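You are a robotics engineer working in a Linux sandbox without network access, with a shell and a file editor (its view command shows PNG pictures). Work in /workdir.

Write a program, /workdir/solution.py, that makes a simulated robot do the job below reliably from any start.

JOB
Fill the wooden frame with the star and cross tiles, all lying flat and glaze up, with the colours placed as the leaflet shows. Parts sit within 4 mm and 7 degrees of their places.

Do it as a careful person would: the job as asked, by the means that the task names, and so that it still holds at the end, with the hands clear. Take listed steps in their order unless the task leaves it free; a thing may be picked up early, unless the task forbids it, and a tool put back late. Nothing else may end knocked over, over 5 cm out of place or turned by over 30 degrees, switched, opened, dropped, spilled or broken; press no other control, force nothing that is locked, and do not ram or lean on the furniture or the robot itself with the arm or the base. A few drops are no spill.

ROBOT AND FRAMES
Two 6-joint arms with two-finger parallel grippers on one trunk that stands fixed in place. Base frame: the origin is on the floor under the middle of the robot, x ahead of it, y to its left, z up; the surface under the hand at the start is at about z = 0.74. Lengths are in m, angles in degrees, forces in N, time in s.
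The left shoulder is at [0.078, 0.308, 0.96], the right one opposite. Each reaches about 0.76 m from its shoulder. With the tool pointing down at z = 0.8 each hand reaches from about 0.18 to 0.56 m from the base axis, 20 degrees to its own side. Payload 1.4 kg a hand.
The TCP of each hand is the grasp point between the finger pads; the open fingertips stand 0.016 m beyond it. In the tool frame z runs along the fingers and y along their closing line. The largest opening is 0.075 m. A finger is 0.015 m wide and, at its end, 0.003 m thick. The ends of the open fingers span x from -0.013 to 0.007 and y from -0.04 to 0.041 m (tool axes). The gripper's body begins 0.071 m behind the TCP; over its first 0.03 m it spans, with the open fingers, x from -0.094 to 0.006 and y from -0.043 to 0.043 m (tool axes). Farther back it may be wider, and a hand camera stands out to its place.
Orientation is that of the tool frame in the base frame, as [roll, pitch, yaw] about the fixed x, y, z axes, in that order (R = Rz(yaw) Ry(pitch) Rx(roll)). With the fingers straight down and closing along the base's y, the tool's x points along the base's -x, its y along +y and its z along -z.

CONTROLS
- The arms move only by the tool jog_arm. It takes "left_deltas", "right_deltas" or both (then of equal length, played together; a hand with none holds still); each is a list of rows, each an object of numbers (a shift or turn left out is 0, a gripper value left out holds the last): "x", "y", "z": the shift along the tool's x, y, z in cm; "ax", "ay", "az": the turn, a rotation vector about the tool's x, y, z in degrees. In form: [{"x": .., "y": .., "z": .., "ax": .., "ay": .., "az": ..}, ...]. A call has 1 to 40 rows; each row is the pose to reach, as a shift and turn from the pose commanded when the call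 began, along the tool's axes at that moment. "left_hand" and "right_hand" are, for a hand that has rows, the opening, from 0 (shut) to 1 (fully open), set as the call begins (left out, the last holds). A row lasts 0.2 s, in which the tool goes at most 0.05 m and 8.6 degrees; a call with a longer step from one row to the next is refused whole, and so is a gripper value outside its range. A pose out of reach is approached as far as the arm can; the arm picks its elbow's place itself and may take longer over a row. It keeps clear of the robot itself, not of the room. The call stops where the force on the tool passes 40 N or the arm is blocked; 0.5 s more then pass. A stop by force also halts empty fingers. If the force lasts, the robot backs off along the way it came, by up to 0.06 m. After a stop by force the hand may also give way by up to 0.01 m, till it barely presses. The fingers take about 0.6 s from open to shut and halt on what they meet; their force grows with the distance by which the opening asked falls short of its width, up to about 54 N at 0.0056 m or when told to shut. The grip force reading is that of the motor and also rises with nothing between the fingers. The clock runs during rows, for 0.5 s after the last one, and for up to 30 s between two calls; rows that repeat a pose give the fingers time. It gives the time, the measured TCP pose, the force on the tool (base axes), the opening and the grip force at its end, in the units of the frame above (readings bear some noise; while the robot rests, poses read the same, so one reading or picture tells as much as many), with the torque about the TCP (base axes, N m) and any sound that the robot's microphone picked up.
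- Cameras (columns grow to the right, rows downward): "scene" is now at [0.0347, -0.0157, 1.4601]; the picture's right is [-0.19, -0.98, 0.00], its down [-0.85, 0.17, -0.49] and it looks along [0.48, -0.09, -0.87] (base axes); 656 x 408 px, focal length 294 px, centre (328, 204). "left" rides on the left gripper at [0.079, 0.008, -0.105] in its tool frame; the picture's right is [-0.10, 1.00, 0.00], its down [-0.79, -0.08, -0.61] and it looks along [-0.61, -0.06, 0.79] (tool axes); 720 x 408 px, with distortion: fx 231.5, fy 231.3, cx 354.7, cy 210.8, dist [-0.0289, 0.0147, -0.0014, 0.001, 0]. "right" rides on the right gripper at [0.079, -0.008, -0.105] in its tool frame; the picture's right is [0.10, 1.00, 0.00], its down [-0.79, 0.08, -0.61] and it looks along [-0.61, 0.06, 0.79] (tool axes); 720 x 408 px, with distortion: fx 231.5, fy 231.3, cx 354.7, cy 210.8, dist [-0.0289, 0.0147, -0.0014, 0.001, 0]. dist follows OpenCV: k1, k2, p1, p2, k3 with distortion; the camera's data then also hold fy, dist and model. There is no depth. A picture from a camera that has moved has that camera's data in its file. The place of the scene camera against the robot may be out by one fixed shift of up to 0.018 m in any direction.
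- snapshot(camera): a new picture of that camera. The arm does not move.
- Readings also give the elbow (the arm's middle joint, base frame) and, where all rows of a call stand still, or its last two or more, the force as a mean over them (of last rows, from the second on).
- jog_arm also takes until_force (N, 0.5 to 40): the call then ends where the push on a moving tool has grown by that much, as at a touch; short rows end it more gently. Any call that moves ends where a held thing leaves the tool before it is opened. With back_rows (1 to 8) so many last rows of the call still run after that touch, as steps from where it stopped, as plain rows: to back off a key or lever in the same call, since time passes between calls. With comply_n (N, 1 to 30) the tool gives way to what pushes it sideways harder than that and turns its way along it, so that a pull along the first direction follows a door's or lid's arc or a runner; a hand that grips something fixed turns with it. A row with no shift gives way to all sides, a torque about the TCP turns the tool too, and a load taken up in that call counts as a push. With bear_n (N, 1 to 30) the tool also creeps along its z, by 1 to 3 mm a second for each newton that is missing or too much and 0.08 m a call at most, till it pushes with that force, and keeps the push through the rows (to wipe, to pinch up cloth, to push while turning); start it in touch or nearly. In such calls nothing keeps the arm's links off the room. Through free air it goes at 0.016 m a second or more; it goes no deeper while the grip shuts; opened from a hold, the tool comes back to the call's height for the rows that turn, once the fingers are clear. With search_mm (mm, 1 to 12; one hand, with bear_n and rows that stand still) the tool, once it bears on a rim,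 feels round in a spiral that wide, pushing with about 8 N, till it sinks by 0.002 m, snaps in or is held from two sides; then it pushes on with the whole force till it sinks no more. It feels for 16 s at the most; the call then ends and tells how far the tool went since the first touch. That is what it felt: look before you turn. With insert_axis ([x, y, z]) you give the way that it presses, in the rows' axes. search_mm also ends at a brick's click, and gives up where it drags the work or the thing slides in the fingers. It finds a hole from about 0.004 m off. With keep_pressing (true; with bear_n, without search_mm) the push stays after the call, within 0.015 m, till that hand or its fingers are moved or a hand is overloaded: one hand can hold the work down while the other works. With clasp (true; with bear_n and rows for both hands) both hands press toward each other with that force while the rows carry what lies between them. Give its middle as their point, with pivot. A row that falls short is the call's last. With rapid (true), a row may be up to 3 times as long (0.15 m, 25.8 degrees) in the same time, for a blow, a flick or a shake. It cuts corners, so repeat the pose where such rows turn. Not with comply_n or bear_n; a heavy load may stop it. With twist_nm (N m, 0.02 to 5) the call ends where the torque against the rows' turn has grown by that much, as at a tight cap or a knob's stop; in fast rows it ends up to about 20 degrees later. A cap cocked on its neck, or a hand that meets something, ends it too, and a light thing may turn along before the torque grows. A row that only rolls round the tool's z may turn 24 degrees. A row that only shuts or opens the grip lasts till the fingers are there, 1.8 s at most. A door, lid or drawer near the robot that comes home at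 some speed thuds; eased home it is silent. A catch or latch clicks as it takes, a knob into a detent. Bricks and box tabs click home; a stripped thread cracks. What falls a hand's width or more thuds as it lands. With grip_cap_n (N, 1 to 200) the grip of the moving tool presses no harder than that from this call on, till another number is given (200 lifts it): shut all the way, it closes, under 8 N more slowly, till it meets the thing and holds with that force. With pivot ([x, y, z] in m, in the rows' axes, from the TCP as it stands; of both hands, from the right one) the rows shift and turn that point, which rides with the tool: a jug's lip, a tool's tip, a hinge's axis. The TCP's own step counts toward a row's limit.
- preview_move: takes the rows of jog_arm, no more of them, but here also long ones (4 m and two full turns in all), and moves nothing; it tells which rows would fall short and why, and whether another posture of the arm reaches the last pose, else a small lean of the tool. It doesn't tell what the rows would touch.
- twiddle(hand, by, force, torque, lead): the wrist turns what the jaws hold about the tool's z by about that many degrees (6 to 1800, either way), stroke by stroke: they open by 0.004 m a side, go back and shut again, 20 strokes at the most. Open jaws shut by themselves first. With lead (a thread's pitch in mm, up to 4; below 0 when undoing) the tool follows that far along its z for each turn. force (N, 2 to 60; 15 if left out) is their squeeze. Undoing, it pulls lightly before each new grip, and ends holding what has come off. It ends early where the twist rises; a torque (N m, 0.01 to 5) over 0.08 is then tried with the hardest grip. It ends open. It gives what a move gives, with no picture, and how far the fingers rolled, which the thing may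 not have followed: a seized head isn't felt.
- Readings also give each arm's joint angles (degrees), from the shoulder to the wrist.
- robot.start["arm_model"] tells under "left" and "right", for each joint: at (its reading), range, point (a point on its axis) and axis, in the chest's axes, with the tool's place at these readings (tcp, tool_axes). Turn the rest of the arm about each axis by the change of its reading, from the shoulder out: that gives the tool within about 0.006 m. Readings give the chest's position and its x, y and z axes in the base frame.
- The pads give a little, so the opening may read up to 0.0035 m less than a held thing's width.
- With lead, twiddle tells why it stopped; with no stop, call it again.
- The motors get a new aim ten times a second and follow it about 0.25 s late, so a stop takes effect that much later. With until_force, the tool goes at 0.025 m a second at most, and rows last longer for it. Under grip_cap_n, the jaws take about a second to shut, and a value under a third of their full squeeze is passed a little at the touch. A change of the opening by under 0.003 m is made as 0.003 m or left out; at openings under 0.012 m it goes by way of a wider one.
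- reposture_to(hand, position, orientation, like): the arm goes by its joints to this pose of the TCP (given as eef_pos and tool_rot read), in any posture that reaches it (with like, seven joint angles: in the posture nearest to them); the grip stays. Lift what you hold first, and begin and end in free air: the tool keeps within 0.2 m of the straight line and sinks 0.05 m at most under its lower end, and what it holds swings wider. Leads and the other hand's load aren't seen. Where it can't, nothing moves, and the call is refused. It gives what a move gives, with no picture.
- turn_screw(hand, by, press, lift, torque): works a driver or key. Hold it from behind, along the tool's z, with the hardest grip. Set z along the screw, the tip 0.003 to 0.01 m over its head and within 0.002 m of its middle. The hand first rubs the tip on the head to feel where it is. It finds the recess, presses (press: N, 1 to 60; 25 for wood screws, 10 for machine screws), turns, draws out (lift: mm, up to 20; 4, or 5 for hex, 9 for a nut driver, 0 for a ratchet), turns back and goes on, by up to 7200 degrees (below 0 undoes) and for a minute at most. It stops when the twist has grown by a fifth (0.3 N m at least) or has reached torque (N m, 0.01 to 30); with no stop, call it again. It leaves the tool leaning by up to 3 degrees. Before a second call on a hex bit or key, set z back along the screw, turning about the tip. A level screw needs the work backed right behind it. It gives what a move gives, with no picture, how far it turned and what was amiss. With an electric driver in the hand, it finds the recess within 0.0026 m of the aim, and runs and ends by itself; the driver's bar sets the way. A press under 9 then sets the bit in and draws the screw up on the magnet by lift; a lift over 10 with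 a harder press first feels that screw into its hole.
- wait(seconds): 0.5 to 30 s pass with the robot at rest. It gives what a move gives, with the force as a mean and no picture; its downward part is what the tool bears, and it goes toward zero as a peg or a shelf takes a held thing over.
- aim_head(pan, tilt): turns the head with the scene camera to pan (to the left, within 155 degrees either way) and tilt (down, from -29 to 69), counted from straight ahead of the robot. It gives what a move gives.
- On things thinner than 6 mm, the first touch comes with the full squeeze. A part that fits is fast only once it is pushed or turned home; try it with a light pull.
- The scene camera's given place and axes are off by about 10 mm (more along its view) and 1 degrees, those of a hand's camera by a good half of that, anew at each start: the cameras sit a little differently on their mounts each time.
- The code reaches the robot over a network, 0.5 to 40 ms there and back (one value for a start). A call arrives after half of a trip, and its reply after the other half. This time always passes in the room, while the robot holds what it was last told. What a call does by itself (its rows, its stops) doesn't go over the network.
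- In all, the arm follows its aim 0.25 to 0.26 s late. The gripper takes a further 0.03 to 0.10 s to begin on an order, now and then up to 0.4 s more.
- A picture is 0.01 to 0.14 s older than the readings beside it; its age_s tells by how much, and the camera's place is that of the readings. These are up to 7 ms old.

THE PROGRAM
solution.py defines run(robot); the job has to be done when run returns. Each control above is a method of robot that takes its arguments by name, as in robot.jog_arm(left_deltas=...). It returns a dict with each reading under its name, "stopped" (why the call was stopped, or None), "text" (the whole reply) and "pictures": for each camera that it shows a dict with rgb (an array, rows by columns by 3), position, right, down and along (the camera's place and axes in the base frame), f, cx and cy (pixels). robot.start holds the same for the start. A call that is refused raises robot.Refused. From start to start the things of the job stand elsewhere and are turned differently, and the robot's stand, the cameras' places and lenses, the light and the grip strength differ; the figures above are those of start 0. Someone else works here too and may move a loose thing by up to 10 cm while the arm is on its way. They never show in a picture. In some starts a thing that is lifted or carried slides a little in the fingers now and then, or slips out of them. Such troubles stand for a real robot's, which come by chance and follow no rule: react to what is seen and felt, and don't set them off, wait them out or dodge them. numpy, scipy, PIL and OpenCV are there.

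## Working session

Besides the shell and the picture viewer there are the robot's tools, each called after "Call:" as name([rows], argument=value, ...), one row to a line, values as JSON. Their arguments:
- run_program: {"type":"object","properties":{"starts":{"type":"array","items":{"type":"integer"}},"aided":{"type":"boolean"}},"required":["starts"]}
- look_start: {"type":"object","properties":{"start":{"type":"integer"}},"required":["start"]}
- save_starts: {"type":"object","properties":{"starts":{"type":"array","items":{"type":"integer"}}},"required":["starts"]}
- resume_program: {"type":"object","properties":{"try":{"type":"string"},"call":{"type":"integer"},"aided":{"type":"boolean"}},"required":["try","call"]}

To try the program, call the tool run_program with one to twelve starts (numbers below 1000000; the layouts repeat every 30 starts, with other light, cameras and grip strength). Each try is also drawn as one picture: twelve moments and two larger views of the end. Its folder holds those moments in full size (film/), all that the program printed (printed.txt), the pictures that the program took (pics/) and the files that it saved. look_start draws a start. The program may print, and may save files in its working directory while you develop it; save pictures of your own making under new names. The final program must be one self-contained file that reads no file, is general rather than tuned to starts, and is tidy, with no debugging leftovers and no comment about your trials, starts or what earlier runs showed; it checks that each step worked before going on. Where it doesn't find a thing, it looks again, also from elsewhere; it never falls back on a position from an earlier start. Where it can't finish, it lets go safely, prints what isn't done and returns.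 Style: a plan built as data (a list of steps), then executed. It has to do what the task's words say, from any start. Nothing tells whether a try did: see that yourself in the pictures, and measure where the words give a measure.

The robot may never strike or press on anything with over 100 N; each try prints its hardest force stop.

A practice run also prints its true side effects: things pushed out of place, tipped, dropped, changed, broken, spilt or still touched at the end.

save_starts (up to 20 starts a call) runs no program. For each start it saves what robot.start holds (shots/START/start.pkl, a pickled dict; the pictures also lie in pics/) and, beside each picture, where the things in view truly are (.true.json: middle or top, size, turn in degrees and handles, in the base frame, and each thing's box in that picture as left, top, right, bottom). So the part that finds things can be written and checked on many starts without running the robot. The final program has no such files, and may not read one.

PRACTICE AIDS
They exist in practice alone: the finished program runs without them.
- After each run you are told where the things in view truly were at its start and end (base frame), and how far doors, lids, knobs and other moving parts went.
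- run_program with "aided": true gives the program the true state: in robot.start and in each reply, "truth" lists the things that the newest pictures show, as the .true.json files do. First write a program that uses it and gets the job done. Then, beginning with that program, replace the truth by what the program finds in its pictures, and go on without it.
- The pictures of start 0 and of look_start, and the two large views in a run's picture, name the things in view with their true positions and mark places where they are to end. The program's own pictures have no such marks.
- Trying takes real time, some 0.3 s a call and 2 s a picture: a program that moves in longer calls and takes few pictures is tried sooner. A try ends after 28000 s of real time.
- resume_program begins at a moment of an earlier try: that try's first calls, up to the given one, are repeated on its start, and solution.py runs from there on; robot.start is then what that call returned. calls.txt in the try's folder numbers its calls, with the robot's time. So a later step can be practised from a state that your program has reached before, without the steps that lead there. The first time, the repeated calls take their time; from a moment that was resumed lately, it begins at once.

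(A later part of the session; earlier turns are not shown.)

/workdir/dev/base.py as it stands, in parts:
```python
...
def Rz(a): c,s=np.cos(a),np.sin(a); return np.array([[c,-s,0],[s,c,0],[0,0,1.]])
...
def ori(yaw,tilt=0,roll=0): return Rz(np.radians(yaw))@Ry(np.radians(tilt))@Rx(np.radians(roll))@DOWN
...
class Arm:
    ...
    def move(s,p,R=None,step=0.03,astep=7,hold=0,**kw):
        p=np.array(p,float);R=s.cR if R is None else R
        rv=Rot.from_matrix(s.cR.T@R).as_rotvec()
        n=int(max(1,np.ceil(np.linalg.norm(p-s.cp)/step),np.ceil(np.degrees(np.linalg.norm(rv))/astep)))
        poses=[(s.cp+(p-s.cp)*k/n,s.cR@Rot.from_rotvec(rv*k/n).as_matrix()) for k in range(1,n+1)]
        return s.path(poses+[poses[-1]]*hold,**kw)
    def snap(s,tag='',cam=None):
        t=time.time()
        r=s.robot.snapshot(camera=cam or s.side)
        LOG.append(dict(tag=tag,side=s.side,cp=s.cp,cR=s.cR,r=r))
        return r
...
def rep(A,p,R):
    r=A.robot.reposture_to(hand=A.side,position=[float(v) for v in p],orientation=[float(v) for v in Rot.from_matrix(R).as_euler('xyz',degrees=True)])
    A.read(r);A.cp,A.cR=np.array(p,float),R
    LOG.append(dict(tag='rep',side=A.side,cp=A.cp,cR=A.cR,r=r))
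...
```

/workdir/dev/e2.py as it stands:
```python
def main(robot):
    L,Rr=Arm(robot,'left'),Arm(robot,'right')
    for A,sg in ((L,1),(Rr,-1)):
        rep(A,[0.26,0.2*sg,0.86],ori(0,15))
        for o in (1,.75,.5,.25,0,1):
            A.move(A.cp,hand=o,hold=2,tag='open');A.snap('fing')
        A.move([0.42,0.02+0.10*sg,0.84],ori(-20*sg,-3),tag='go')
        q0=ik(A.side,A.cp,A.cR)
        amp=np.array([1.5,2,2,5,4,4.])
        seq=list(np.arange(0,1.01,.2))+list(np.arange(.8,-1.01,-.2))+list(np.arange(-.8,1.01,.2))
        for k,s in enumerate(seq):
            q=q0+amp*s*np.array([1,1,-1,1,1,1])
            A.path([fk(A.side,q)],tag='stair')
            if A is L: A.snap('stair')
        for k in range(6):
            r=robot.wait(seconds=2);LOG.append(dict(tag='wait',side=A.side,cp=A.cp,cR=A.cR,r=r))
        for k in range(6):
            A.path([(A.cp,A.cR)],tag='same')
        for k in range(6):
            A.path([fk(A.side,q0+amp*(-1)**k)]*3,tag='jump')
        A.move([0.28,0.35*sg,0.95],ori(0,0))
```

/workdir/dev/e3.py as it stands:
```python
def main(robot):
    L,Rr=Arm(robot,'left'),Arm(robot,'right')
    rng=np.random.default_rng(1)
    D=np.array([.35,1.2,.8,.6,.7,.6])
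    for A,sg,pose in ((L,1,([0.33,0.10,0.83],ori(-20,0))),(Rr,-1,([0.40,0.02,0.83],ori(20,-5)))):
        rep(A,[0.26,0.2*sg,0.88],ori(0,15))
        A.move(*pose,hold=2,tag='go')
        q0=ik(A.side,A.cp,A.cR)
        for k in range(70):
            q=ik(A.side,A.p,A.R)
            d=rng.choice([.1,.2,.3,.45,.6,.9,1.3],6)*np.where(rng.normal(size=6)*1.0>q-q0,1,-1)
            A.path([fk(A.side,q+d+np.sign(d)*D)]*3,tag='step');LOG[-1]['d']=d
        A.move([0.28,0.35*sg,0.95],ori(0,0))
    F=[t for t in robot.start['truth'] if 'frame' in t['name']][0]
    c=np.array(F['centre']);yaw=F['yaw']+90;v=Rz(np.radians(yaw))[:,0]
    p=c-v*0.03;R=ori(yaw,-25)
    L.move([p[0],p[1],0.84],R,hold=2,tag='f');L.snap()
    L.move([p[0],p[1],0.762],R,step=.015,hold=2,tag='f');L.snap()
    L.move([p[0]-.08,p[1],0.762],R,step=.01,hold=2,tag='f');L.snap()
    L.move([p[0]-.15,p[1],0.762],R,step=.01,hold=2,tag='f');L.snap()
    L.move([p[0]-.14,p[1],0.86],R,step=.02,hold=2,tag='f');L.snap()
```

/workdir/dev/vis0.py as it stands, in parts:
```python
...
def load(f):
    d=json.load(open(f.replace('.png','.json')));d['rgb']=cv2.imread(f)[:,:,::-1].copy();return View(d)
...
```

```bash
cd /workdir; cat dev/geo1.py; cat dev/geo3.py; cat dev/show.py dev/crop.py; cat shots/4/pics/*scene.true.json | head -80
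```

```text
import sys,glob; sys.path.insert(0,'dev')
from vis0 import *
np.set_printoptions(precision=2,suppress=True,linewidth=200)
# geometry: zrim, zfloor, inner a,b, tile inset, table z, outer b
G0=np.array([.027,.0185,.0964,.0644,.0006,0.,.0822])
def frame(g):
    parts=[trace(rect(.1144,g[6]),g[0],counts(rect(.1144,.0824),.004)),trace(rect(g[2],g[3]),g[0],counts(rect(.0964,.0644),.004)),
      trace(rect(g[2],g[3]),g[1],counts(rect(.0964,.0644),.006)),trace(rect(.1144,g[6]),g[5],counts(rect(.1144,.0824),.006))]
    for k,(x,y) in enumerate(rect(.096,.064)):
        parts.append(trace(apply(planar(x,y,k*np.pi/2),np.c_[inset(NOM['corner'],g[4]),np.zeros(6)])[:,:2],.035,counts(NOM['corner'],.002)))
    return np.vstack([p[0] for p in parts]),np.vstack([p[1] for p in parts])
Hm=np.zeros((400,520),np.float32)
def fill(poly,z): cv2.fillPoly(Hm,[np.round((poly/.0005+[260,200])*16).astype(np.int32)],z,shift=4)
fill(rect(.114,.082),.027);fill(rect(.0968,.0648),.018)
for k,(x,y) in enumerate(rect(.096,.064)): fill(apply(planar(x,y,k*np.pi/2),np.c_[NOM['corner'],np.zeros(6)])[:,:2],.035)
P0=frame(G0)[0]
def vis(C):
    ok=np.ones(len(P0),bool)
    for h in np.arange(.0015,.035,.001):
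        q=P0+(C-P0)*(h/(C[2]-P0[:,2]))[:,None];ij=np.clip(np.round(q[:,:2]/.0005+[260,200]).astype(int),0,[519,399])
        ok&=Hm[ij[:,1],ij[:,0]]<q[:,2]
    return ok
def fmask(v,side):
    m=np.zeros(v.img.shape[:2],np.uint8)
    g=cv2.GaussianBlur(v.img,(0,0),1);d=((g.max(2)<85)&(g[...,0]<g[...,2]*1.12)&(g[...,1]<g[...,2]*1.15)).astype(np.uint8)
    d=cv2.morphologyEx(d,cv2.MORPH_OPEN,np.ones((3,3)))
    return cv2.dilate(d,np.ones((9,9)))
def fitframe(v,F,side,geo=False,g=G0,coarse=True):
    m=fmask(v,side);Tc=inv(v.T)@F
    def visible(x,P,uv):
        ij=np.clip(uv.round().astype(int),0,[719,407]);return vis(inv(Tc@twist(x))[:3,3])&(m[ij[:,1],ij[:,0]]==0)
    PT=frame(g)
    def model(x):
        P,T=frame(g+x[6:]) if len(x)>6 else PT;M=Tc@twist(x);return apply(M,P),T@M[:3,:3].T
    best=None;rng=np.random.default_rng(0)
    for k in range(14 if coarse else 1):
        x=rng.normal(size=6)*[.008,.008,.005,.02,.02,.02]*(k>0)
        x,I=fit(v,model,x,[.02]*3+[.08]*3,visible,(16,10,6,4,2.5,2),x0=np.zeros(6))
        if best is None or I['score']>best[1]['score']: best=x,I
        if I['score']>.7: break
    x,I=best
    if geo: x,I=fit(v,model,np.r_[x,np.zeros(7)],[.02]*3+[.08]*3+[.003]*7,visible,(4,2.5,2,2))
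    return F@inv(Tc@twist(x)),x,I
if __name__=='__main__':
    ims=[];Hs=np.zeros((7,7));bs=np.zeros(7)
    for d,F,fs in (('runs/004_start4',planar(.489,.08,np.radians(-92),.74),['002_right','014_right','035_left','037_left','039_left','042_left']),
      ('runs/006_start29',planar(.464,-.027,np.radians(-83),.74),[f.split('/')[-1][:-4] for f in sorted(glob.glob('runs/006_start29/pics/*left.png'))[8::9]])):
      for f in fs:
        v=load(f'{d}/pics/{f}.png');C,x,I=fitframe(v,F,f[4:],True)
        print(f,'score %.2f rms %.2f'%(I['score'],np.sqrt(np.average(I['res']**2,weights=I['w']))),'geo',(G0+x[6:])*1000,'cam err',(C[:3,3]-v.T[:3,3])*1000,Rot.from_matrix(C[:3,:3]@v.T[:3,:3].T).as_rotvec(degrees=True))
        h=inv(inv(I['H'])[6:,6:]);Hs+=h;bs+=h@x[6:]
        ims.append(draw(v,[I],2))
    print((G0+np.linalg.solve(Hs,bs))*1000,np.sqrt(np.diag(inv(Hs)))*1000)
    sheet(ims[1:7],'dev/a.png',2)
import sys,glob,pickle; sys.path.insert(0,'dev')
from geo2 import *
g0=np.array([2.3,1.4,16, 2.4,5.7,-9.3, 3.7,22.6,-51.6, -6,0,16, -45,0,-38])/1000
def fing(g,o):
    V=g.reshape(5,3);V6=V[0]*[1,0,1];P=[];T=[]
    for a,b,n,t0,t1 in ((V[0],V[1],14,.08,.92),(V[1],V[2],20,.06,.8),(V[3],V[4],22,.04,.8),(V6,V[3],4,.25,.75),(V[0],V6,1,.5,.5)):
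        P.append(a+np.linspace(t0,t1,n)[:,None]*(b-a));T.append(np.tile((b-a)/np.linalg.norm(b-a),(n,1)))
    P=np.vstack(P)+[0,o/2,0];T=np.vstack(T);m=[1,-1,1]
    inner=np.r_[np.zeros(34),np.ones(26),0]>0
    return np.vstack([P,P*m]),np.vstack([T,T*m]),np.r_[inner,inner]
sets=[]
for s in range(30):
    d=pickle.load(open(f'shots/{s}/start.pkl','rb'))
    for h in('left','right'): sets.append((h,[(View(d['pictures'][h]),d[h+'_opening'])]))
for run,h in (('005_start4','left'),('005_start4','right'),('005_start15','left'),('005_start15','right'),('006_start29','left')):
    fs=sorted(glob.glob(f'runs/{run}/pics/*_{h}.png'))[1:6]
    sets.append((h,[(load(f),o) for f,o in zip(fs,(.075,.056,.0378,.019,0.))]))
def fitset(h,vs,g,x,gs,stages):
    Hs=0;bs=0;infos=[]
    for v,o in vs:
        def model(x):
            P,T,_=fing(g+x[6:] if len(x)>6 else g,o);M=inv(X[h]@twist(x));return apply(M,P),T@M[:3,:3].T
        vis=lambda x,P,uv:~fing(g,o)[2]|(o>.03)
        if gs is None:
            x,I=fit(v,model,x,[.004]*3+[.008]*3,vis,stages,x0=np.zeros(6));return x,I
        y,I=fit(v,model,np.r_[x,np.zeros(15)],[.001]*3+[.004]*3+[.001]*15,vis,(3,2,2))
        Hd=I['J'].T@(I['J']*I['w'][:,None])/.5;Hs=Hs+Hd;bs=bs+Hd@y+I['J'].T@(I['w']*I['res'])/.5;infos.append(I)
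    return Hs,bs,infos
g=g0.copy();xs=[]
for h,vs in sets:
    best=None
    for dx in np.arange(-.006,.007,.004):
      for dy in np.arange(-.006,.007,.004):
        x,I=fitset(h,vs,g,np.array([dx,dy,0,0,0,0]),None,(8,5,3,2))
        if best is None or I['score']>best[1]['score']:best=x,I
    xs.append(best[0])
pr=np.diag(1/np.array([.0035]*3+[.006]*3)**2);gp=np.diag([1/.01**2]*15);gp[10,10]=gp[13,13]=1e10;gp[8,8]=gp[14,14]=1e9
for it in range(6):
    Hg=gp.copy();bg=gp@(g0-g);keep=[]
    for (h,vs),x in zip(sets,xs):
        H,b,infos=fitset(h,vs,g,x,1,None);a=inv(H[:6,:6]+pr)
        Hg+=H[6:,6:]-H[6:,:6]@a@H[:6,6:];bg+=b[6:]-H[6:,:6]@a@b[:6];keep.append((a,b,H,infos))
    dg=np.linalg.solve(Hg,bg);g=g+dg
    xs=[a@(b[:6]-H[:6,6:]@dg) for a,b,H,_ in keep]
    print((g*1000).reshape(5,3).tolist().__repr__()[:0],g*1000)
xs=np.array(xs);print('mean',xs.mean(0)*1000,'std',xs.std(0)*1000,'max',abs(xs).max(0)*1000)
print(np.sort([k[3][0]['score'] for k in keep])[:10]);print(xs[-5:]*1000, xs[[8,9,30,31,58]]*1000,sep='\n')
sheet([draw(v,[I],3,(180,170,520,320)) for (v,o),I in zip(sets[-5][1],keep[-5][3])][::2]+[draw(sets[3][1][0][0],keep[3][3],3,(180,170,520,320))],'dev/a.png')
import sys,cv2,numpy as np
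# usage: show.py out cols scale rot files...
out,cols,sc,rot=sys.argv[1],int(sys.argv[2]),float(sys.argv[3]),int(sys.argv[4])
ims=[]
for f in sys.argv[5:]:
    im=cv2.imread(f)
    if rot: im=im[::-1,::-1].copy()
    im=cv2.resize(im,None,fx=sc,fy=sc,interpolation=cv2.INTER_CUBIC)
    cv2.putText(im,f.split('/')[-1],(5,20),0,0.6,(0,255,255),2)
    ims.append(im)
h=max(i.shape[0] for i in ims);w=max(i.shape[1] for i in ims)
ims=[np.pad(i,((0,h-i.shape[0]),(0,w-i.shape[1]),(0,0))) for i in ims]
while len(ims)%cols: ims.append(np.zeros_like(ims[0]))
cv2.imwrite(out,np.vstack([np.hstack(ims[i:i+cols]) for i in range(0,len(ims),cols)]))
import sys,cv2,numpy as np
# crop.py out scale gamma  file:x0,y0,x1,y1 ... (coords in rotated image)
out,sc,g=sys.argv[1],float(sys.argv[2]),float(sys.argv[3])
ims=[]
for a in sys.argv[4:]:
    f,b=a.split(':');x0,y0,x1,y1=map(int,b.split(','))
    im=cv2.imread(f)
    if 'scene' not in f and 'film' not in f: im=im[::-1,::-1]
    im=(255*(im[y0:y1,x0:x1]/255.)**g).astype(np.uint8)
    ims.append(cv2.resize(im,None,fx=sc,fy=sc,interpolation=cv2.INTER_CUBIC))
w=max(i.shape[1] for i in ims)
cv2.imwrite(out,np.vstack([np.pad(i,((0,4),(0,w-i.shape[1]),(0,0))) for i in ims]))
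{"time_s": 0.0, "things": [{"name": "tile frame", "centre": [0.489, 0.08, 0.757], "size": [0.229, 0.165, 0.035], "yaw": -92.0, "tilt": 0, "foot_top_z": [0.74, 0.775], "box": [254, 167, 328, 216]}, {"name": "blue star tile", "centre": [0.405, 0.307, 0.754], "size": [0.063, 0.063, 0.017], "yaw": -92.0, "tilt": 0, "foot_top_z": [0.746, 0.763], "box": [208, 209, 230, 229]}, {"name": "yellow star tile", "centre": [0.493, 0.392, 0.754], "size": [0.063, 0.063, 0.017], "yaw": -66.0, "tilt": 0, "foot_top_z": [0.746, 0.763], "box": [186, 188, 206, 205]}, {"name": "cross tile", "centre": [0.587, 0.342, 0.754], "size": [0.063, 0.063, 0.017], "yaw": -72.0, "tilt": 0, "foot_top_z": [0.746, 0.763], "box": [206, 164, 225, 180]}, {"name": "yellow star tile", "centre": [0.408, 0.396, 0.754], "size": [0.063, 0.063, 0.017], "yaw": -53.0, "tilt": 0, "foot_top_z": [0.746, 0.763], "box": [179, 210, 201, 230]}, {"name": "white star tile", "centre": [0.49, 0.304, 0.754], "size": [0.063, 0.063, 0.017], "yaw": -40.0, "tilt": 0, "foot_top_z": [0.746, 0.763], "box": [213, 186, 234, 204]}, {"name": "white star tile", "centre": [0.497, 0.481, 0.754], "size": [0.063, 0.063, 0.017], "yaw": -79.0, "tilt": 0, "foot_top_z": [0.746, 0.763], "box": [157, 189, 180, 206]}, {"name": "blue star tile", "centre": [0.412, 0.484, 0.754], "size": [0.063, 0.063, 0.017], "yaw": -27.0, "tilt": 0, "foot_top_z": [0.746, 0.763], "box": [149, 212, 173, 230]}, {"name": "half cross tile", "centre": [0.386, -0.181, 0.754], "size": [0.062, 0.031, 0.017], "yaw": -86.0, "tilt": 0, "foot_top_z": [0.746, 0.763], "box": [367, 207, 387, 219]}, {"name": "cross tile", "centre": [0.55, -0.227, 0.754], "size": [0.063, 0.063, 0.017], "yaw": -101.0, "tilt": 0, "foot_top_z": [0.746, 0.763], "box": [371, 162, 390, 178]}, {"name": "half cross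 tile", "centre": [0.384, -0.362, 0.754], "size": [0.062, 0.031, 0.017], "yaw": -99.0, "tilt": 0, "foot_top_z": [0.746, 0.763], "box": [423, 203, 444, 214]}, {"name": "half cross tile", "centre": [0.385, -0.267, 0.754], "size": [0.062, 0.031, 0.017], "yaw": -21.0, "tilt": 0, "foot_top_z": [0.746, 0.763], "box": [398, 203, 410, 221]}, {"name": "half cross tile", "centre": [0.435, -0.359, 0.754], "size": [0.062, 0.031, 0.017], "yaw": 84.0, "tilt": 0, "foot_top_z": [0.746, 0.763], "box": [416, 190, 436, 200]}, {"name": "half cross tile", "centre": [0.446, -0.275, 0.754], "size": [0.062, 0.031, 0.017], "yaw": 99.0, "tilt": 0, "foot_top_z": [0.746, 0.763], "box": [390, 187, 408, 199]}, {"name": "half cross tile", "centre": [0.452, -0.19, 0.754], "size": [0.062, 0.031, 0.017], "yaw": 174.0, "tilt": 0, "foot_top_z": [0.746, 0.763], "box": [370, 186, 380, 202]}, {"name": "yellow t-shirt", "centre": [0.351, -0.559, 0.773], "corners": [[0.378, -0.665, 0.748], [0.473, -0.561, 0.742], [0.278, -0.454, 0.747], [0.247, -0.545, 0.741]], "top_z": 0.857, "own_corners": [[0.287, -0.554, 0.741], [0.325, -0.564, 0.741], [0.376, -0.652, 0.741], [0.301, -0.48, 0.741]], "lies_open": 0.22, "neck": [0.448, -0.575, 0.741], "box": [464, 183, 535, 246]}]}
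```

View /workdir/start0/pics/000_scene.png

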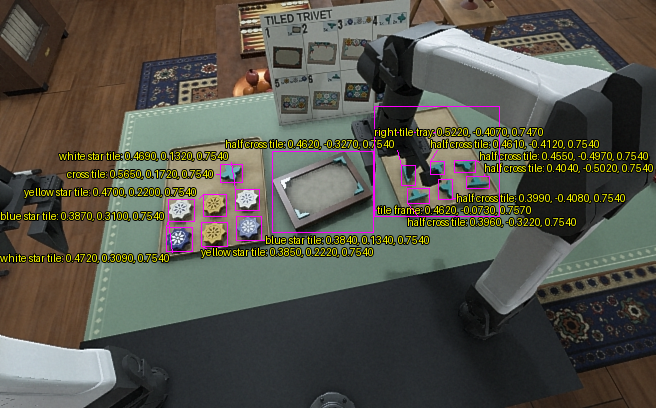

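```bash
cd /workdir; ls runs/004_start4/pics/*.png | xargs -n1 basename | tr '\n' ' '; python3 dev/show.py dev/a.png 2 1 1 $(ls runs/004_start4/pics/*.png | grep -v scene | sed -n '3,10p'); python3 - <<'E'
import json,glob
for s in range(30):
    d=json.load(open(glob.glob(f'shots/{s}/pics/*scene.true.json')[0]))
    fr=[t for t in d['things'] if t['name']=='tile frame']
    tr=[(t['name'][:5],t['centre'][:2],t['yaw']) for t in d['things'] if 'tray' in t['name']]
    cr=[t['centre'][:2] for t in d['things'] if t['name']=='cross tile']
    print(s,[(t['centre'][:2],t['yaw']+90) for t in fr],tr,cr)
E
```

```text
000_left.png 000_right.png 000_scene.png 002_right.png 005_right.png 007_right.png 009_right.png 011_right.png 014_right.png 016_right.png 018_right.png 020_right.png 023_right.png 026_left.png 029_left.png 031_left.png 035_left.png 037_left.png 039_left.png 042_left.png 043_scene.png 0 [([0.462, -0.073], 15.0)] [('right', [0.522, -0.407], -88.0)] [[0.565, 0.172], [0.562, -0.359]]
1 [([0.453, -0.017], -14.0)] [('right', [0.53, -0.308], -90.0)] [[0.569, 0.285], [0.572, -0.262]]
2 [([0.542, -0.117], -8.0)] [] [[0.642, 0.171], [0.604, -0.364]]
3 [([0.498, 0.039], -13.0)] [('right', [0.512, -0.29], -89.0)] [[0.586, 0.283], [0.553, -0.243]]
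4 [([0.489, 0.08], -2.0)] [] [[0.587, 0.342], [0.55, -0.227]]
5 [([0.469, -0.033], -32.0)] [('left ', [0.538, 0.293], -89.0)] [[0.587, 0.248], [0.544, -0.304]]
6 [([0.582, 0.02], 22.0)] [] [[0.643, 0.275], [0.637, -0.25]]
7 [([0.58, -0.155], 14.0)] [('right', [0.606, -0.469], -95.0), ('left ', [0.616, 0.178], -93.0)] [[0.662, 0.129], [0.652, -0.426]]
8 [([0.521, 0.055], 8.0)] [] [[0.644, 0.356], [0.609, -0.216]]
9 [([0.463, -0.094], 12.0)] [('left ', [0.526, 0.232], -82.0)] [[0.58, 0.193], [0.547, -0.342]]
10 [([0.493, 0.004], 8.0)] [('right', [0.502, -0.325], -88.0)] [[0.564, 0.257], [0.542, -0.277]]
11 [([0.501, -0.089], -29.0)] [('right', [0.5, -0.403], -92.0)] [[0.575, 0.2], [0.544, -0.358]]
12 [([0.511, -0.07], 3.0)] [('right', [0.53, -0.358], -90.0)] [[0.565, 0.22], [0.572, -0.312]]
13 [([0.515, 0.045], -18.0)] [('right', [0.516, -0.258], -88.0)] [[0.555, 0.343], [0.556, -0.211]]
14 [([0.521, -0.051], -30.0)] [] [[0.619, 0.251], [0.603, -0.325]]
15 [([0.478, 0.059], -14.0)] [] [[0.578, 0.337], [0.54, -0.205]]
16 [([0.493, 0.021], 14.0)] [] [[0.574, 0.313], [0.558, -0.261]]
17 [([0.5, -0.137], 35.0)] [('left ', [0.536, 0.186], -96.0)] [[0.578, 0.135], [0.539, -0.418]]
18 [([0.498, -0.078], 25.0)] [('right', [0.505, -0.402], -88.0)] [[0.567, 0.192], [0.545, -0.354]]
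19 [([0.544, -0.068], 7.0)] [('right', [0.559, -0.359], -89.0)] [[0.61, 0.227], [0.6, -0.311]]
20 [([0.499, -0.136], 10.0)] [('left ', [0.506, 0.183], -97.0)] [[0.548, 0.131], [0.57, -0.432]]
21 [([0.456, 0.024], -15.0)] [] [[0.569, 0.301], [0.559, -0.251]]
22 [([0.505, 0.047], 23.0)] [] [[0.566, 0.331], [0.541, -0.208]]
23 [([0.494, -0.015], 8.0)] [] [[0.588, 0.242], [0.554, -0.298]]
24 [([0.616, -0.014], -6.0)] [] [[0.648, 0.238], [0.656, -0.3]]
25 [([0.575, -0.059], 22.0)] [] [[0.641, 0.222], [0.665, -0.324]]
26 [([0.499, 0.053], 20.0)] [] [[0.592, 0.33], [0.541, -0.216]]
27 [([0.487, -0.09], 0.0)] [] [[0.578, 0.174], [0.557, -0.367]]
28 [([0.462, -0.013], -14.0)] [] [[0.561, 0.273], [0.553, -0.27]]
29 [([0.464, -0.027], 7.0)] [('left ', [0.525, 0.307], -97.0)] [[0.567, 0.255], [0.552, -0.32]]
```

View /workdir/dev/a.png

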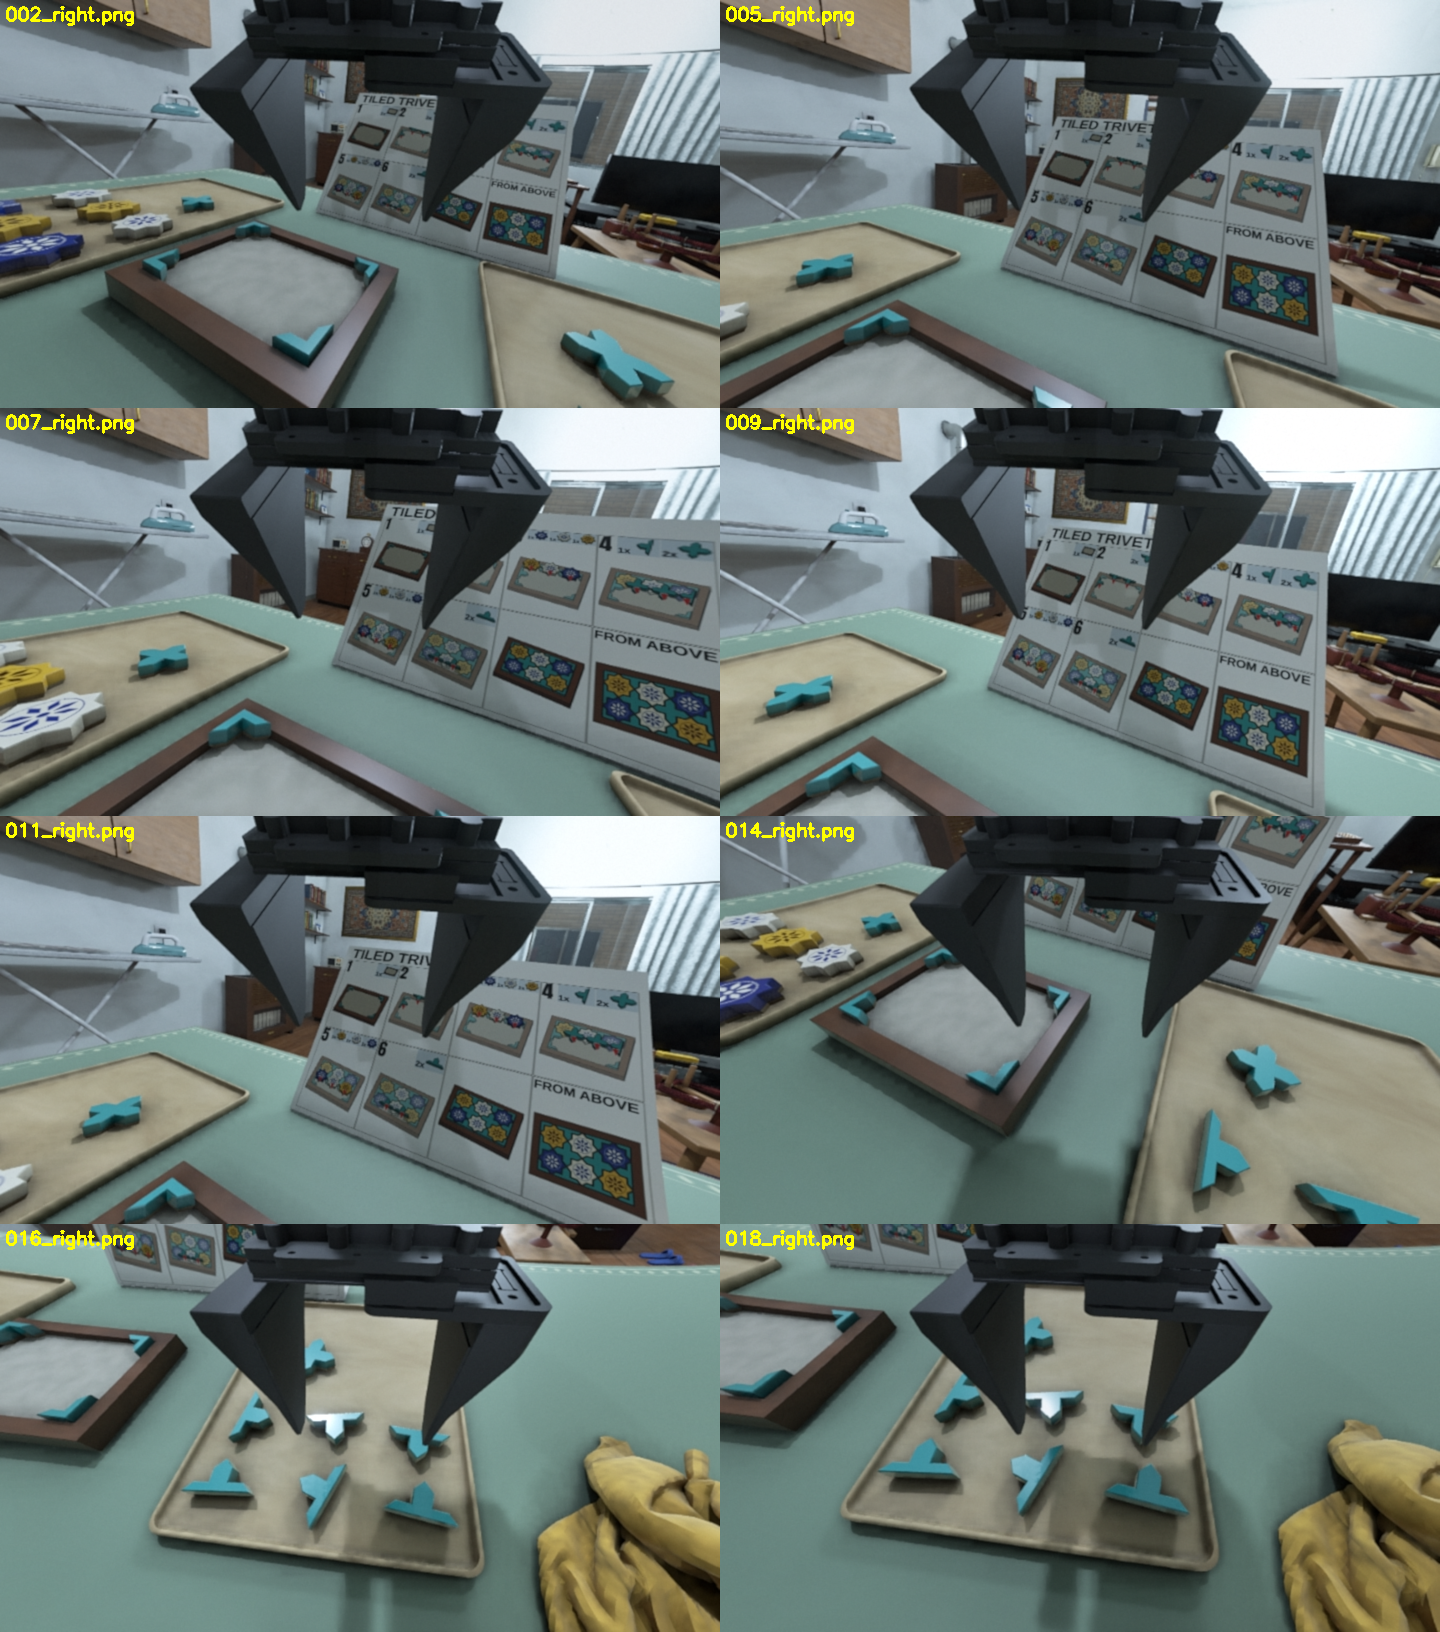

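```bash
cd /workdir; cat > dev/e4.py <<'E'
def main(robot):
    A=Arm(robot,'right')
    fr=[t for t in robot.start['truth'] if t['name']=='tile frame'][0] if isinstance(robot.start['truth'],list) else None
    c=np.array(fr['centre']);phi=fr['yaw']+90
    u=Rz(np.radians(phi))[:,0]
    R=ori(phi,-15)
    p=np.array([c[0],c[1],0.86])-u*0.12
    rep(A,p,R)
    A.move(p-[0,0,.088],hand=1.0,hold=2,tag='down');A.snap()
    for k in range(6):
        A.move(A.cp+u*0.025,hold=1,tag='push')
    A.snap()
    A.move(A.cp-u*0.06,hold=1,tag='back')
    A.move(A.cp+[0,0,.1],hold=1,tag='up');A.snap()
E
cat dev/base.py dev/e4.py > solution.py
```

```text
(no output)
```

Call:
run_program(starts=[1], aided=true)

```text
start 1: the program crashed; ended at 0 s after 1 calls; force stops 0; side effects: none; picture: runs/008_start1/film.png
truly, at the start (base frame, m): tile frame middle [0.453, -0.017, 0.757], turned -104.0 degrees; blue star tile middle [0.386, 0.251, 0.754], turned -92.0 degrees; yellow star tile middle [0.475, 0.335, 0.754], turned -66.0 degrees; cross tile middle [0.569, 0.285, 0.754], turned -72.0 degrees; yellow star tile middle [0.39, 0.339, 0.754], turned -53.0 degrees; white star tile middle [0.471, 0.247, 0.754], turned -40.0 degrees; white star tile middle [0.478, 0.424, 0.754], turned -79.0 degrees; blue star tile middle [0.393, 0.427, 0.754], turned -27.0 degrees; half cross tile middle [0.408, -0.218, 0.754], turned -85.0 degrees; cross tile middle [0.572, -0.262, 0.754], turned -100.0 degrees; half cross tile middle [0.408, -0.399, 0.754], turned -98.0 degrees; half cross tile middle [0.407, -0.304, 0.754], turned -20.0 degrees; half cross tile middle [0.459, -0.395, 0.754], turned 85.0 degrees; half cross tile middle [0.469, -0.311, 0.754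], turned 100.0 degrees; half cross tile middle [0.474, -0.226, 0.754], turned 175.0 degrees; right tile tray middle [0.53, -0.308, 0.747], turned -90.0 degrees
truly, at the end (base frame, m): tile frame middle [0.453, -0.017, 0.757], turned -104.0 degrees; blue star tile middle [0.386, 0.251, 0.754], turned -92.0 degrees; yellow star tile middle [0.475, 0.335, 0.754], turned -66.0 degrees; cross tile middle [0.569, 0.285, 0.754], turned -72.0 degrees; yellow star tile middle [0.39, 0.339, 0.754], turned -53.0 degrees; white star tile middle [0.471, 0.247, 0.754], turned -40.0 degrees; white star tile middle [0.478, 0.424, 0.754], turned -79.0 degrees; blue star tile middle [0.393, 0.427, 0.754], turned -27.0 degrees; half cross tile middle [0.408, -0.218, 0.754], turned -85.0 degrees; cross tile middle [0.572, -0.262, 0.754], turned -100.0 degrees; half cross tile middle [0.408, -0.399, 0.754], turned -98.0 degrees; half cross tile middle [0.407, -0.304, 0.754], turned -20.0 degrees; half cross tile middle [0.459, -0.395, 0.754], turned 85.0 degrees; half cross tile middle [0.469, -0.311, 0.754], turned 100.0 degrees; half cross tile middle [0.474, -0.226, 0.754], turned 175.0 degrees; right tile tray middle [0.53, -0.308, 0.747], turned -90.0 degrees
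Traceback (most recent call last):
  File "solution.py", line 77, in run
    try: main(robot)
         ~~~~^^^^^^^
  File "solution.py", line 86, in main
    rep(A,p,R)
    ~~~^^^^^^^
  File "solution.py", line 73, in rep
    r=A.robot.reposture_to(hand=A.side,position=[float(v) for v in p],orientation=[float(v) for v in Rot.from_matrix(R).as_euler('xyz',degrees=True)])
Refused: it found no way there; nothing moved
```

```bash
cd /workdir; grep -n "rep(" dev/e2.py dev/e3.py | head; sed -i 's/    rep(A,p,R)/    rep(A,A.p,A.R);print(ik("right",p,R));A.move(p+[0,0,.05],R,tag="go");A.move(p,R,tag="go")/' dev/e4.py; cat dev/base.py dev/e4.py > solution.py
```

```text
dev/e2.py:4:        rep(A,[0.26,0.2*sg,0.86],ori(0,15))
dev/e3.py:6:        rep(A,[0.26,0.2*sg,0.88],ori(0,15))
```

Call:
run_program(starts=[1], aided=true)

```text
start 1: the program ran to its end; ended at 12 s after 15 calls; force stops 0; side effects: none; picture: runs/009_start1/film.png
truly, at the start (base frame, m): tile frame middle [0.453, -0.017, 0.757], turned -104.0 degrees; blue star tile middle [0.386, 0.251, 0.754], turned -92.0 degrees; yellow star tile middle [0.475, 0.335, 0.754], turned -66.0 degrees; cross tile middle [0.569, 0.285, 0.754], turned -72.0 degrees; yellow star tile middle [0.39, 0.339, 0.754], turned -53.0 degrees; white star tile middle [0.471, 0.247, 0.754], turned -40.0 degrees; white star tile middle [0.478, 0.424, 0.754], turned -79.0 degrees; blue star tile middle [0.393, 0.427, 0.754], turned -27.0 degrees; half cross tile middle [0.408, -0.218, 0.754], turned -85.0 degrees; cross tile middle [0.572, -0.262, 0.754], turned -100.0 degrees; half cross tile middle [0.408, -0.399, 0.754], turned -98.0 degrees; half cross tile middle [0.407, -0.304, 0.754], turned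 -20.0 degrees; half cross tile middle [0.459, -0.395, 0.754], turned 85.0 degrees; half cross tile middle [0.469, -0.311, 0.754], turned 100.0 degrees; half cross tile middle [0.474, -0.226, 0.754], turned 175.0 degrees; right tile tray middle [0.53, -0.308, 0.747], turned -90.0 degrees
truly, at the end (base frame, m): tile frame middle [0.453, -0.017, 0.757], turned -104.0 degrees; blue star tile middle [0.386, 0.251, 0.754], turned -92.0 degrees; yellow star tile middle [0.475, 0.335, 0.754], turned -66.0 degrees; cross tile middle [0.569, 0.285, 0.754], turned -72.0 degrees; yellow star tile middle [0.39, 0.339, 0.754], turned -53.0 degrees; white star tile middle [0.471, 0.247, 0.754], turned -40.0 degrees; white star tile middle [0.478, 0.424, 0.754], turned -79.0 degrees; blue star tile middle [0.393, 0.427, 0.754], turned -27.0 degrees; half cross tile middle [0.408, -0.218, 0.754], turned -85.0 degrees; cross tile middle [0.572, -0.262, 0.754], turned -100.0 degrees; half cross tile middle [0.408, -0.399, 0.754], turned -98.0 degrees; half cross tile middle [0.407, -0.304, 0.754], turned -20.0 degrees; half cross tile middle [0.459, -0.395, 0.754], turned 85.0 degrees; half cross tile middle [0.469, -0.311, 0.754], turned 100.0 degrees; half cross tile middle [0.474, -0.226, 0.754], turned 175.0 degrees; left tile tray middle [0.523, 0.334, 0.747], turned -92.0 degrees
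[ 48.5142  33.7121  87.1425  52.0956 103.2738  61.6928]
```

```bash
cd /workdir; cat runs/009_start1/notes.txt
```

```text
go right t 2.5 cmd [0.3366 0.012  0.91  ] err mm [-6.6 -2.7  2.3] rot [0.3 1.6 1.9] f [-1.9 -1.3 -0.6] op 0.075 0.1 None [] 1.0s
go right t 3.2 cmd [0.3366 0.012  0.86  ] err mm [-3.2 -1.2 53.3] rot [0.4 0.6 0.3] f [-1.1 -2.  -0.5] op 0.075 0.1 None [] 0.5s
down right t 3.9 cmd [0.3366 0.012  0.772 ] err mm [ -3.1  -1.1 141.4] rot [0.4 0.6 0.3] f [-1.6 -1.6 -0.1] op 0.075 0.0 None [] 0.4s
push right t 4.9 cmd [0.3608 0.006  0.772 ] err mm [ -2.3   2.  140.6] rot [ 0.7 -0.2 -0.5] f [-2.1 -1.2 -1.2] op 0.075 0.0 None [] 0.5s
push right t 5.8 cmd [ 0.3851 -0.0001  0.772 ] err mm [ -1.3   2.3 139.9] rot [ 0.8 -0.7 -0.5] f [-1.7 -1.4 -1.2] op 0.075 0.1 None [] 0.5s
push right t 6.8 cmd [ 0.4093 -0.0061  0.772 ] err mm [  0.3   0.2 139.9] rot [ 0.5 -1.1 -0.6] f [-2.6 -2.4  0. ] op 0.075 0.1 None [] 0.6s
push right t 7.7 cmd [ 0.4336 -0.0122  0.772 ] err mm [  0.7   2.2 141.2] rot [ 0.6 -1.2 -0.6] f [-1.8 -1.7 -0.5] op 0.075 0.0 None [] 0.5s
push right t 8.6 cmd [ 0.4579 -0.0182  0.772 ] err mm [  1.7   0.8 138.9] rot [ 0.5 -1.2 -0.6] f [-2.5 -1.6 -0.6] op 0.075 0.1 None [] 0.5s
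push right t 9.6 cmd [ 0.4821 -0.0243  0.772 ] err mm [  2.1   1.8 140.9] rot [ 0.6 -1.4 -0.5] f [-3.4 -2.6 -1.1] op 0.075 0.0 None [] 0.5s
back right t 10.7 cmd [ 0.4239 -0.0097  0.772 ] err mm [ -2.5  -0.5 126.8] rot [-0.7  1.6  0.7] f [1.6 1.6 0. ] op 0.075 0.1 None [] 0.7s
up right t 12.1 cmd [ 0.4239 -0.0097  0.872 ] err mm [  1.3   2.9 114.6] rot [ 1.4 -1.1  0.4] f [-2.7 -2.7 -1.3] op 0.075 0.1 None [] 0.8s
```

View /workdir/runs/009_start1/film.png

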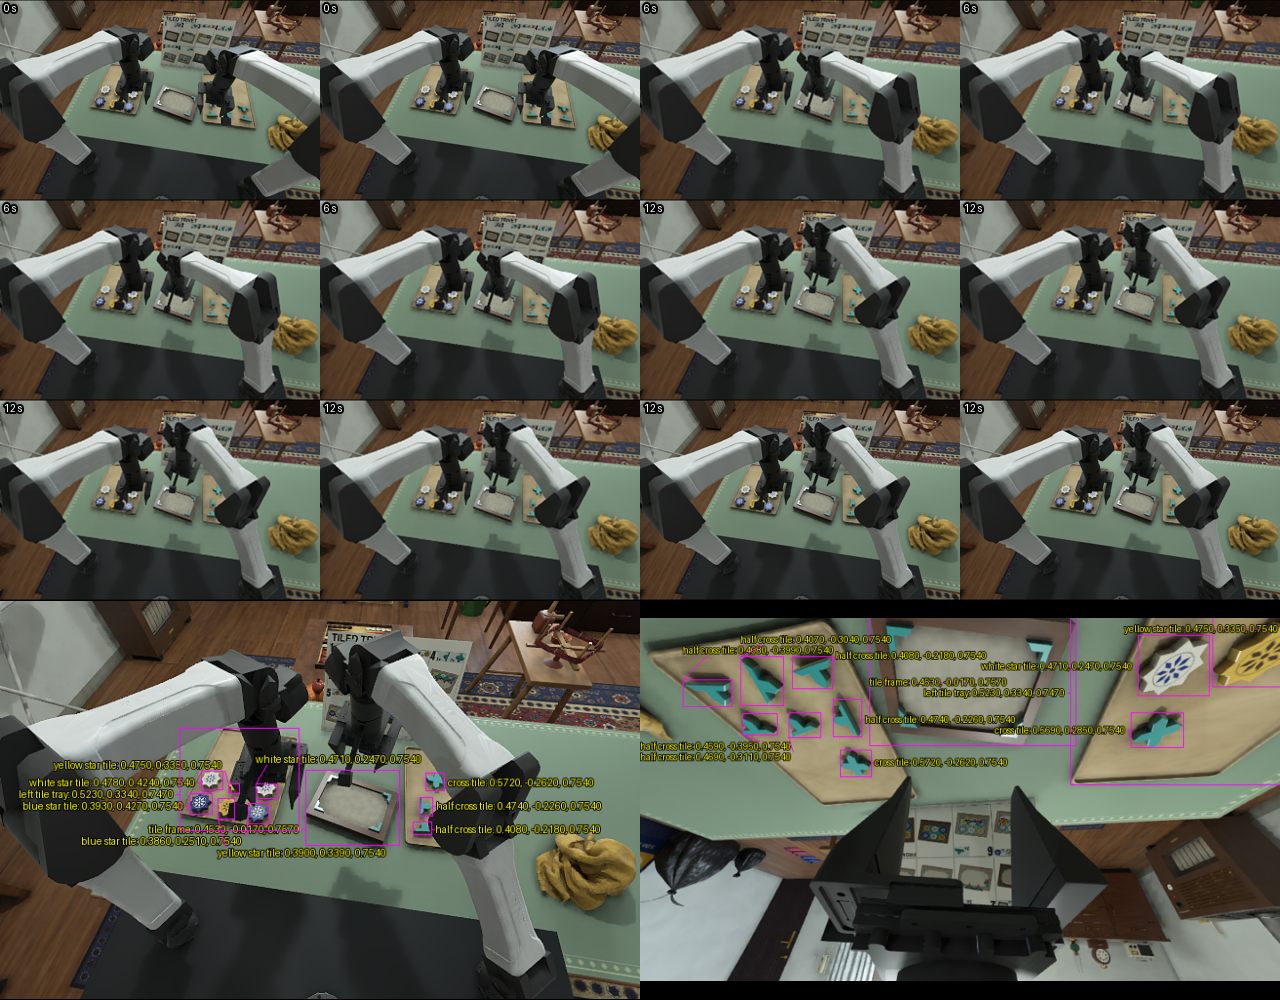

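```bash
cd /workdir; python3 - <<'E'
import pickle
L=pickle.load(open('runs/009_start1/log.pkl','rb'))
for l in L[:4]:
    print(l['tag'],l['r'].get('text')[:900]);print('---')
print(L[1]['r'].keys())
E
```

```text
rep clock: 0.8
left_eef_pos: [0.2994, 0.1525, 0.9918]
left_tool_rot: [179.6, 0.8, 179.6]
left_ft_force: [0.0, 0.5, -0.3]
left_ft_torque: [-0.03, 0.02, -0.01]
left_opening: 0.075
left_grasp_force: 0.1
left_joint angles: [27.9, 9.9, 0.0, 90.9, 78.6, 90.7, 27.5]
left_elbow: [0.118, 0.2689, 1.22]
right_eef_pos: [0.3007, -0.1445, 0.9627]
right_tool_rot: [179.3, 0.0, -179.8]
right_ft_force: [0.8, 0.1, -0.3]
right_ft_torque: [0.0, -0.03, 0.02]
right_opening: 0.075
right_grasp_force: 0.1
right_joint angles: [28.3, 11.2, 0.0, 96.2, 72.3, 89.4, 28.2]
right_elbow: [0.1229, -0.266, 1.2189]
chest position: [-0.0, 0.0, 0.96]
chest axes: [[1.0, 0.0, 0.0], [0.0, 1.0, 0.0], [0.0, 0.0, 1.0]]
head pan, tilt: [7.8, 59.7]
---
go clock: 2.5
left_eef_pos: [0.2991, 0.1528, 0.9919]
left_tool_rot: [179.5, 0.8, 179.6]
left_ft_force: [-0.4, 0.4, 0.2]
left_ft_torque: [-0.04, -0.01, 0.01]
left_opening: 0.0748
left_grasp_force: 0.1
left_joint angles: [27.9, 9.9, 0.0, 90.9, 78.7, 90.8, 27.5]
left_elbow: [0.118, 0.2689, 1.22]
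right_eef_pos: [0.33, 0.0093, 0.9123]
right_tool_rot: [-179.9, 13.4, 167.9]
right_ft_force: [-1.9, -1.3, -0.6]
right_ft_torque: [-0.04, 0.06, 0.03]
right_opening: 0.075
right_grasp_force: 0.1
right_joint angles: [48.4, 30.5, 0.0, 80.0, 62.9, 101.7, 59.9]
right_elbow: [0.1621, -0.1849, 1.1869]
right joints allow a turn about the tool's z of: [50.0, 0.0]
chest position: [-0.0, 0.0001, 0.96]
chest axes: [[1.0, 0.0, 0.0], [0.0, 1.0, -0.0001], [0.0, 0.0001, 1.0]]
head pan, tilt: [7.8, 59.7]
---
go clock: 3.2
left_eef_pos: [0.2993, 0.153, 0.9919]
left_tool_rot: [179.5, 0.8, 179.6]
left_ft_force: [-0.2, 0.6, -0.1]
left_ft_torque: [0.04, -0.04, 0.0]
left_opening: 0.075
left_grasp_force: 0.0
left_joint angles: [27.9, 9.9, 0.0, 90.9, 78.7, 90.8, 27.5]
left_elbow: [0.118, 0.2689, 1.22]
right_eef_pos: [0.3334, 0.0108, 0.9133]
right_tool_rot: [179.8, 14.3, 166.2]
right_ft_force: [-1.1, -2.0, -0.5]
right_ft_torque: [0.0, 0.07, 0.01]
right_opening: 0.075
right_grasp_force: 0.1
right_joint angles: [48.4, 30.6, 0.0, 79.6, 62.9, 102.5, 61.4]
right_elbow: [0.1629, -0.1838, 1.1871]
right hand out of reach, approached as far as the arm can: row 1 (row 1: the arm would meet the other arm; short by 0.024 m and 0.0 degrees)
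right joints allow a turn about the tool's z of: [50.0, 0.0]
chest position: [-0.0, 0.0, 0.96]
chest axes: [[1.0, 0.0, 0.0], [0.0, 1.0, 0.0], [0.0, 0.0, 1.0]]
head pan, tilt: [7.
---
down clock: 3.9
left_eef_pos: [0.2993, 0.153, 0.9919]
left_tool_rot: [179.5, 0.8, 179.6]
left_ft_force: [0.6, -0.7, 0.9]
left_ft_torque: [-0.03, 0.01, 0.02]
left_opening: 0.075
left_grasp_force: 0.1
left_joint angles: [27.9, 9.9, 0.0, 90.9, 78.7, 90.8, 27.5]
left_elbow: [0.118, 0.2689, 1.22]
right_eef_pos: [0.3335, 0.0109, 0.9134]
right_tool_rot: [179.8, 14.3, 166.2]
right_ft_force: [-1.6, -1.6, -0.1]
right_ft_torque: [-0.02, 0.04, 0.03]
right_opening: 0.075
right_grasp_force: 0.0
right_joint angles: [48.4, 30.7, 0.0, 79.5, 62.9, 102.5, 61.4]
right_elbow: [0.1629, -0.1838, 1.1871]
right hand out of reach, approached as far as the arm can: row 1 (row 1: the arm would meet the other arm; short by 0.028 m and 0.0 degrees)
right joints allow a turn about the tool's z of: [50.0, 0.0]
chest position: [-0.0, 0.0, 0.96]
chest axes: [[1.0, 0.0, 0.0], [0.0, 1.0, 0.0], [0.0, 0.0, 1.0]]
head pan, tilt: [
---
dict_keys(['stopped', 'text', 'clock', 'left_eef_pos', 'left_tool_rot', 'left_ft_force', 'left_ft_torque', 'left_opening', 'left_grasp_force', 'left_joint angles', 'left_elbow', 'right_eef_pos', 'right_tool_rot', 'right_ft_force', 'right_ft_torque', 'right_opening', 'right_grasp_force', 'right_joint angles', 'right_elbow', "right joints allow a turn about the tool's z of", 'chest position', 'chest axes', 'head pan, tilt', 'truth', 'pictures'])
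```

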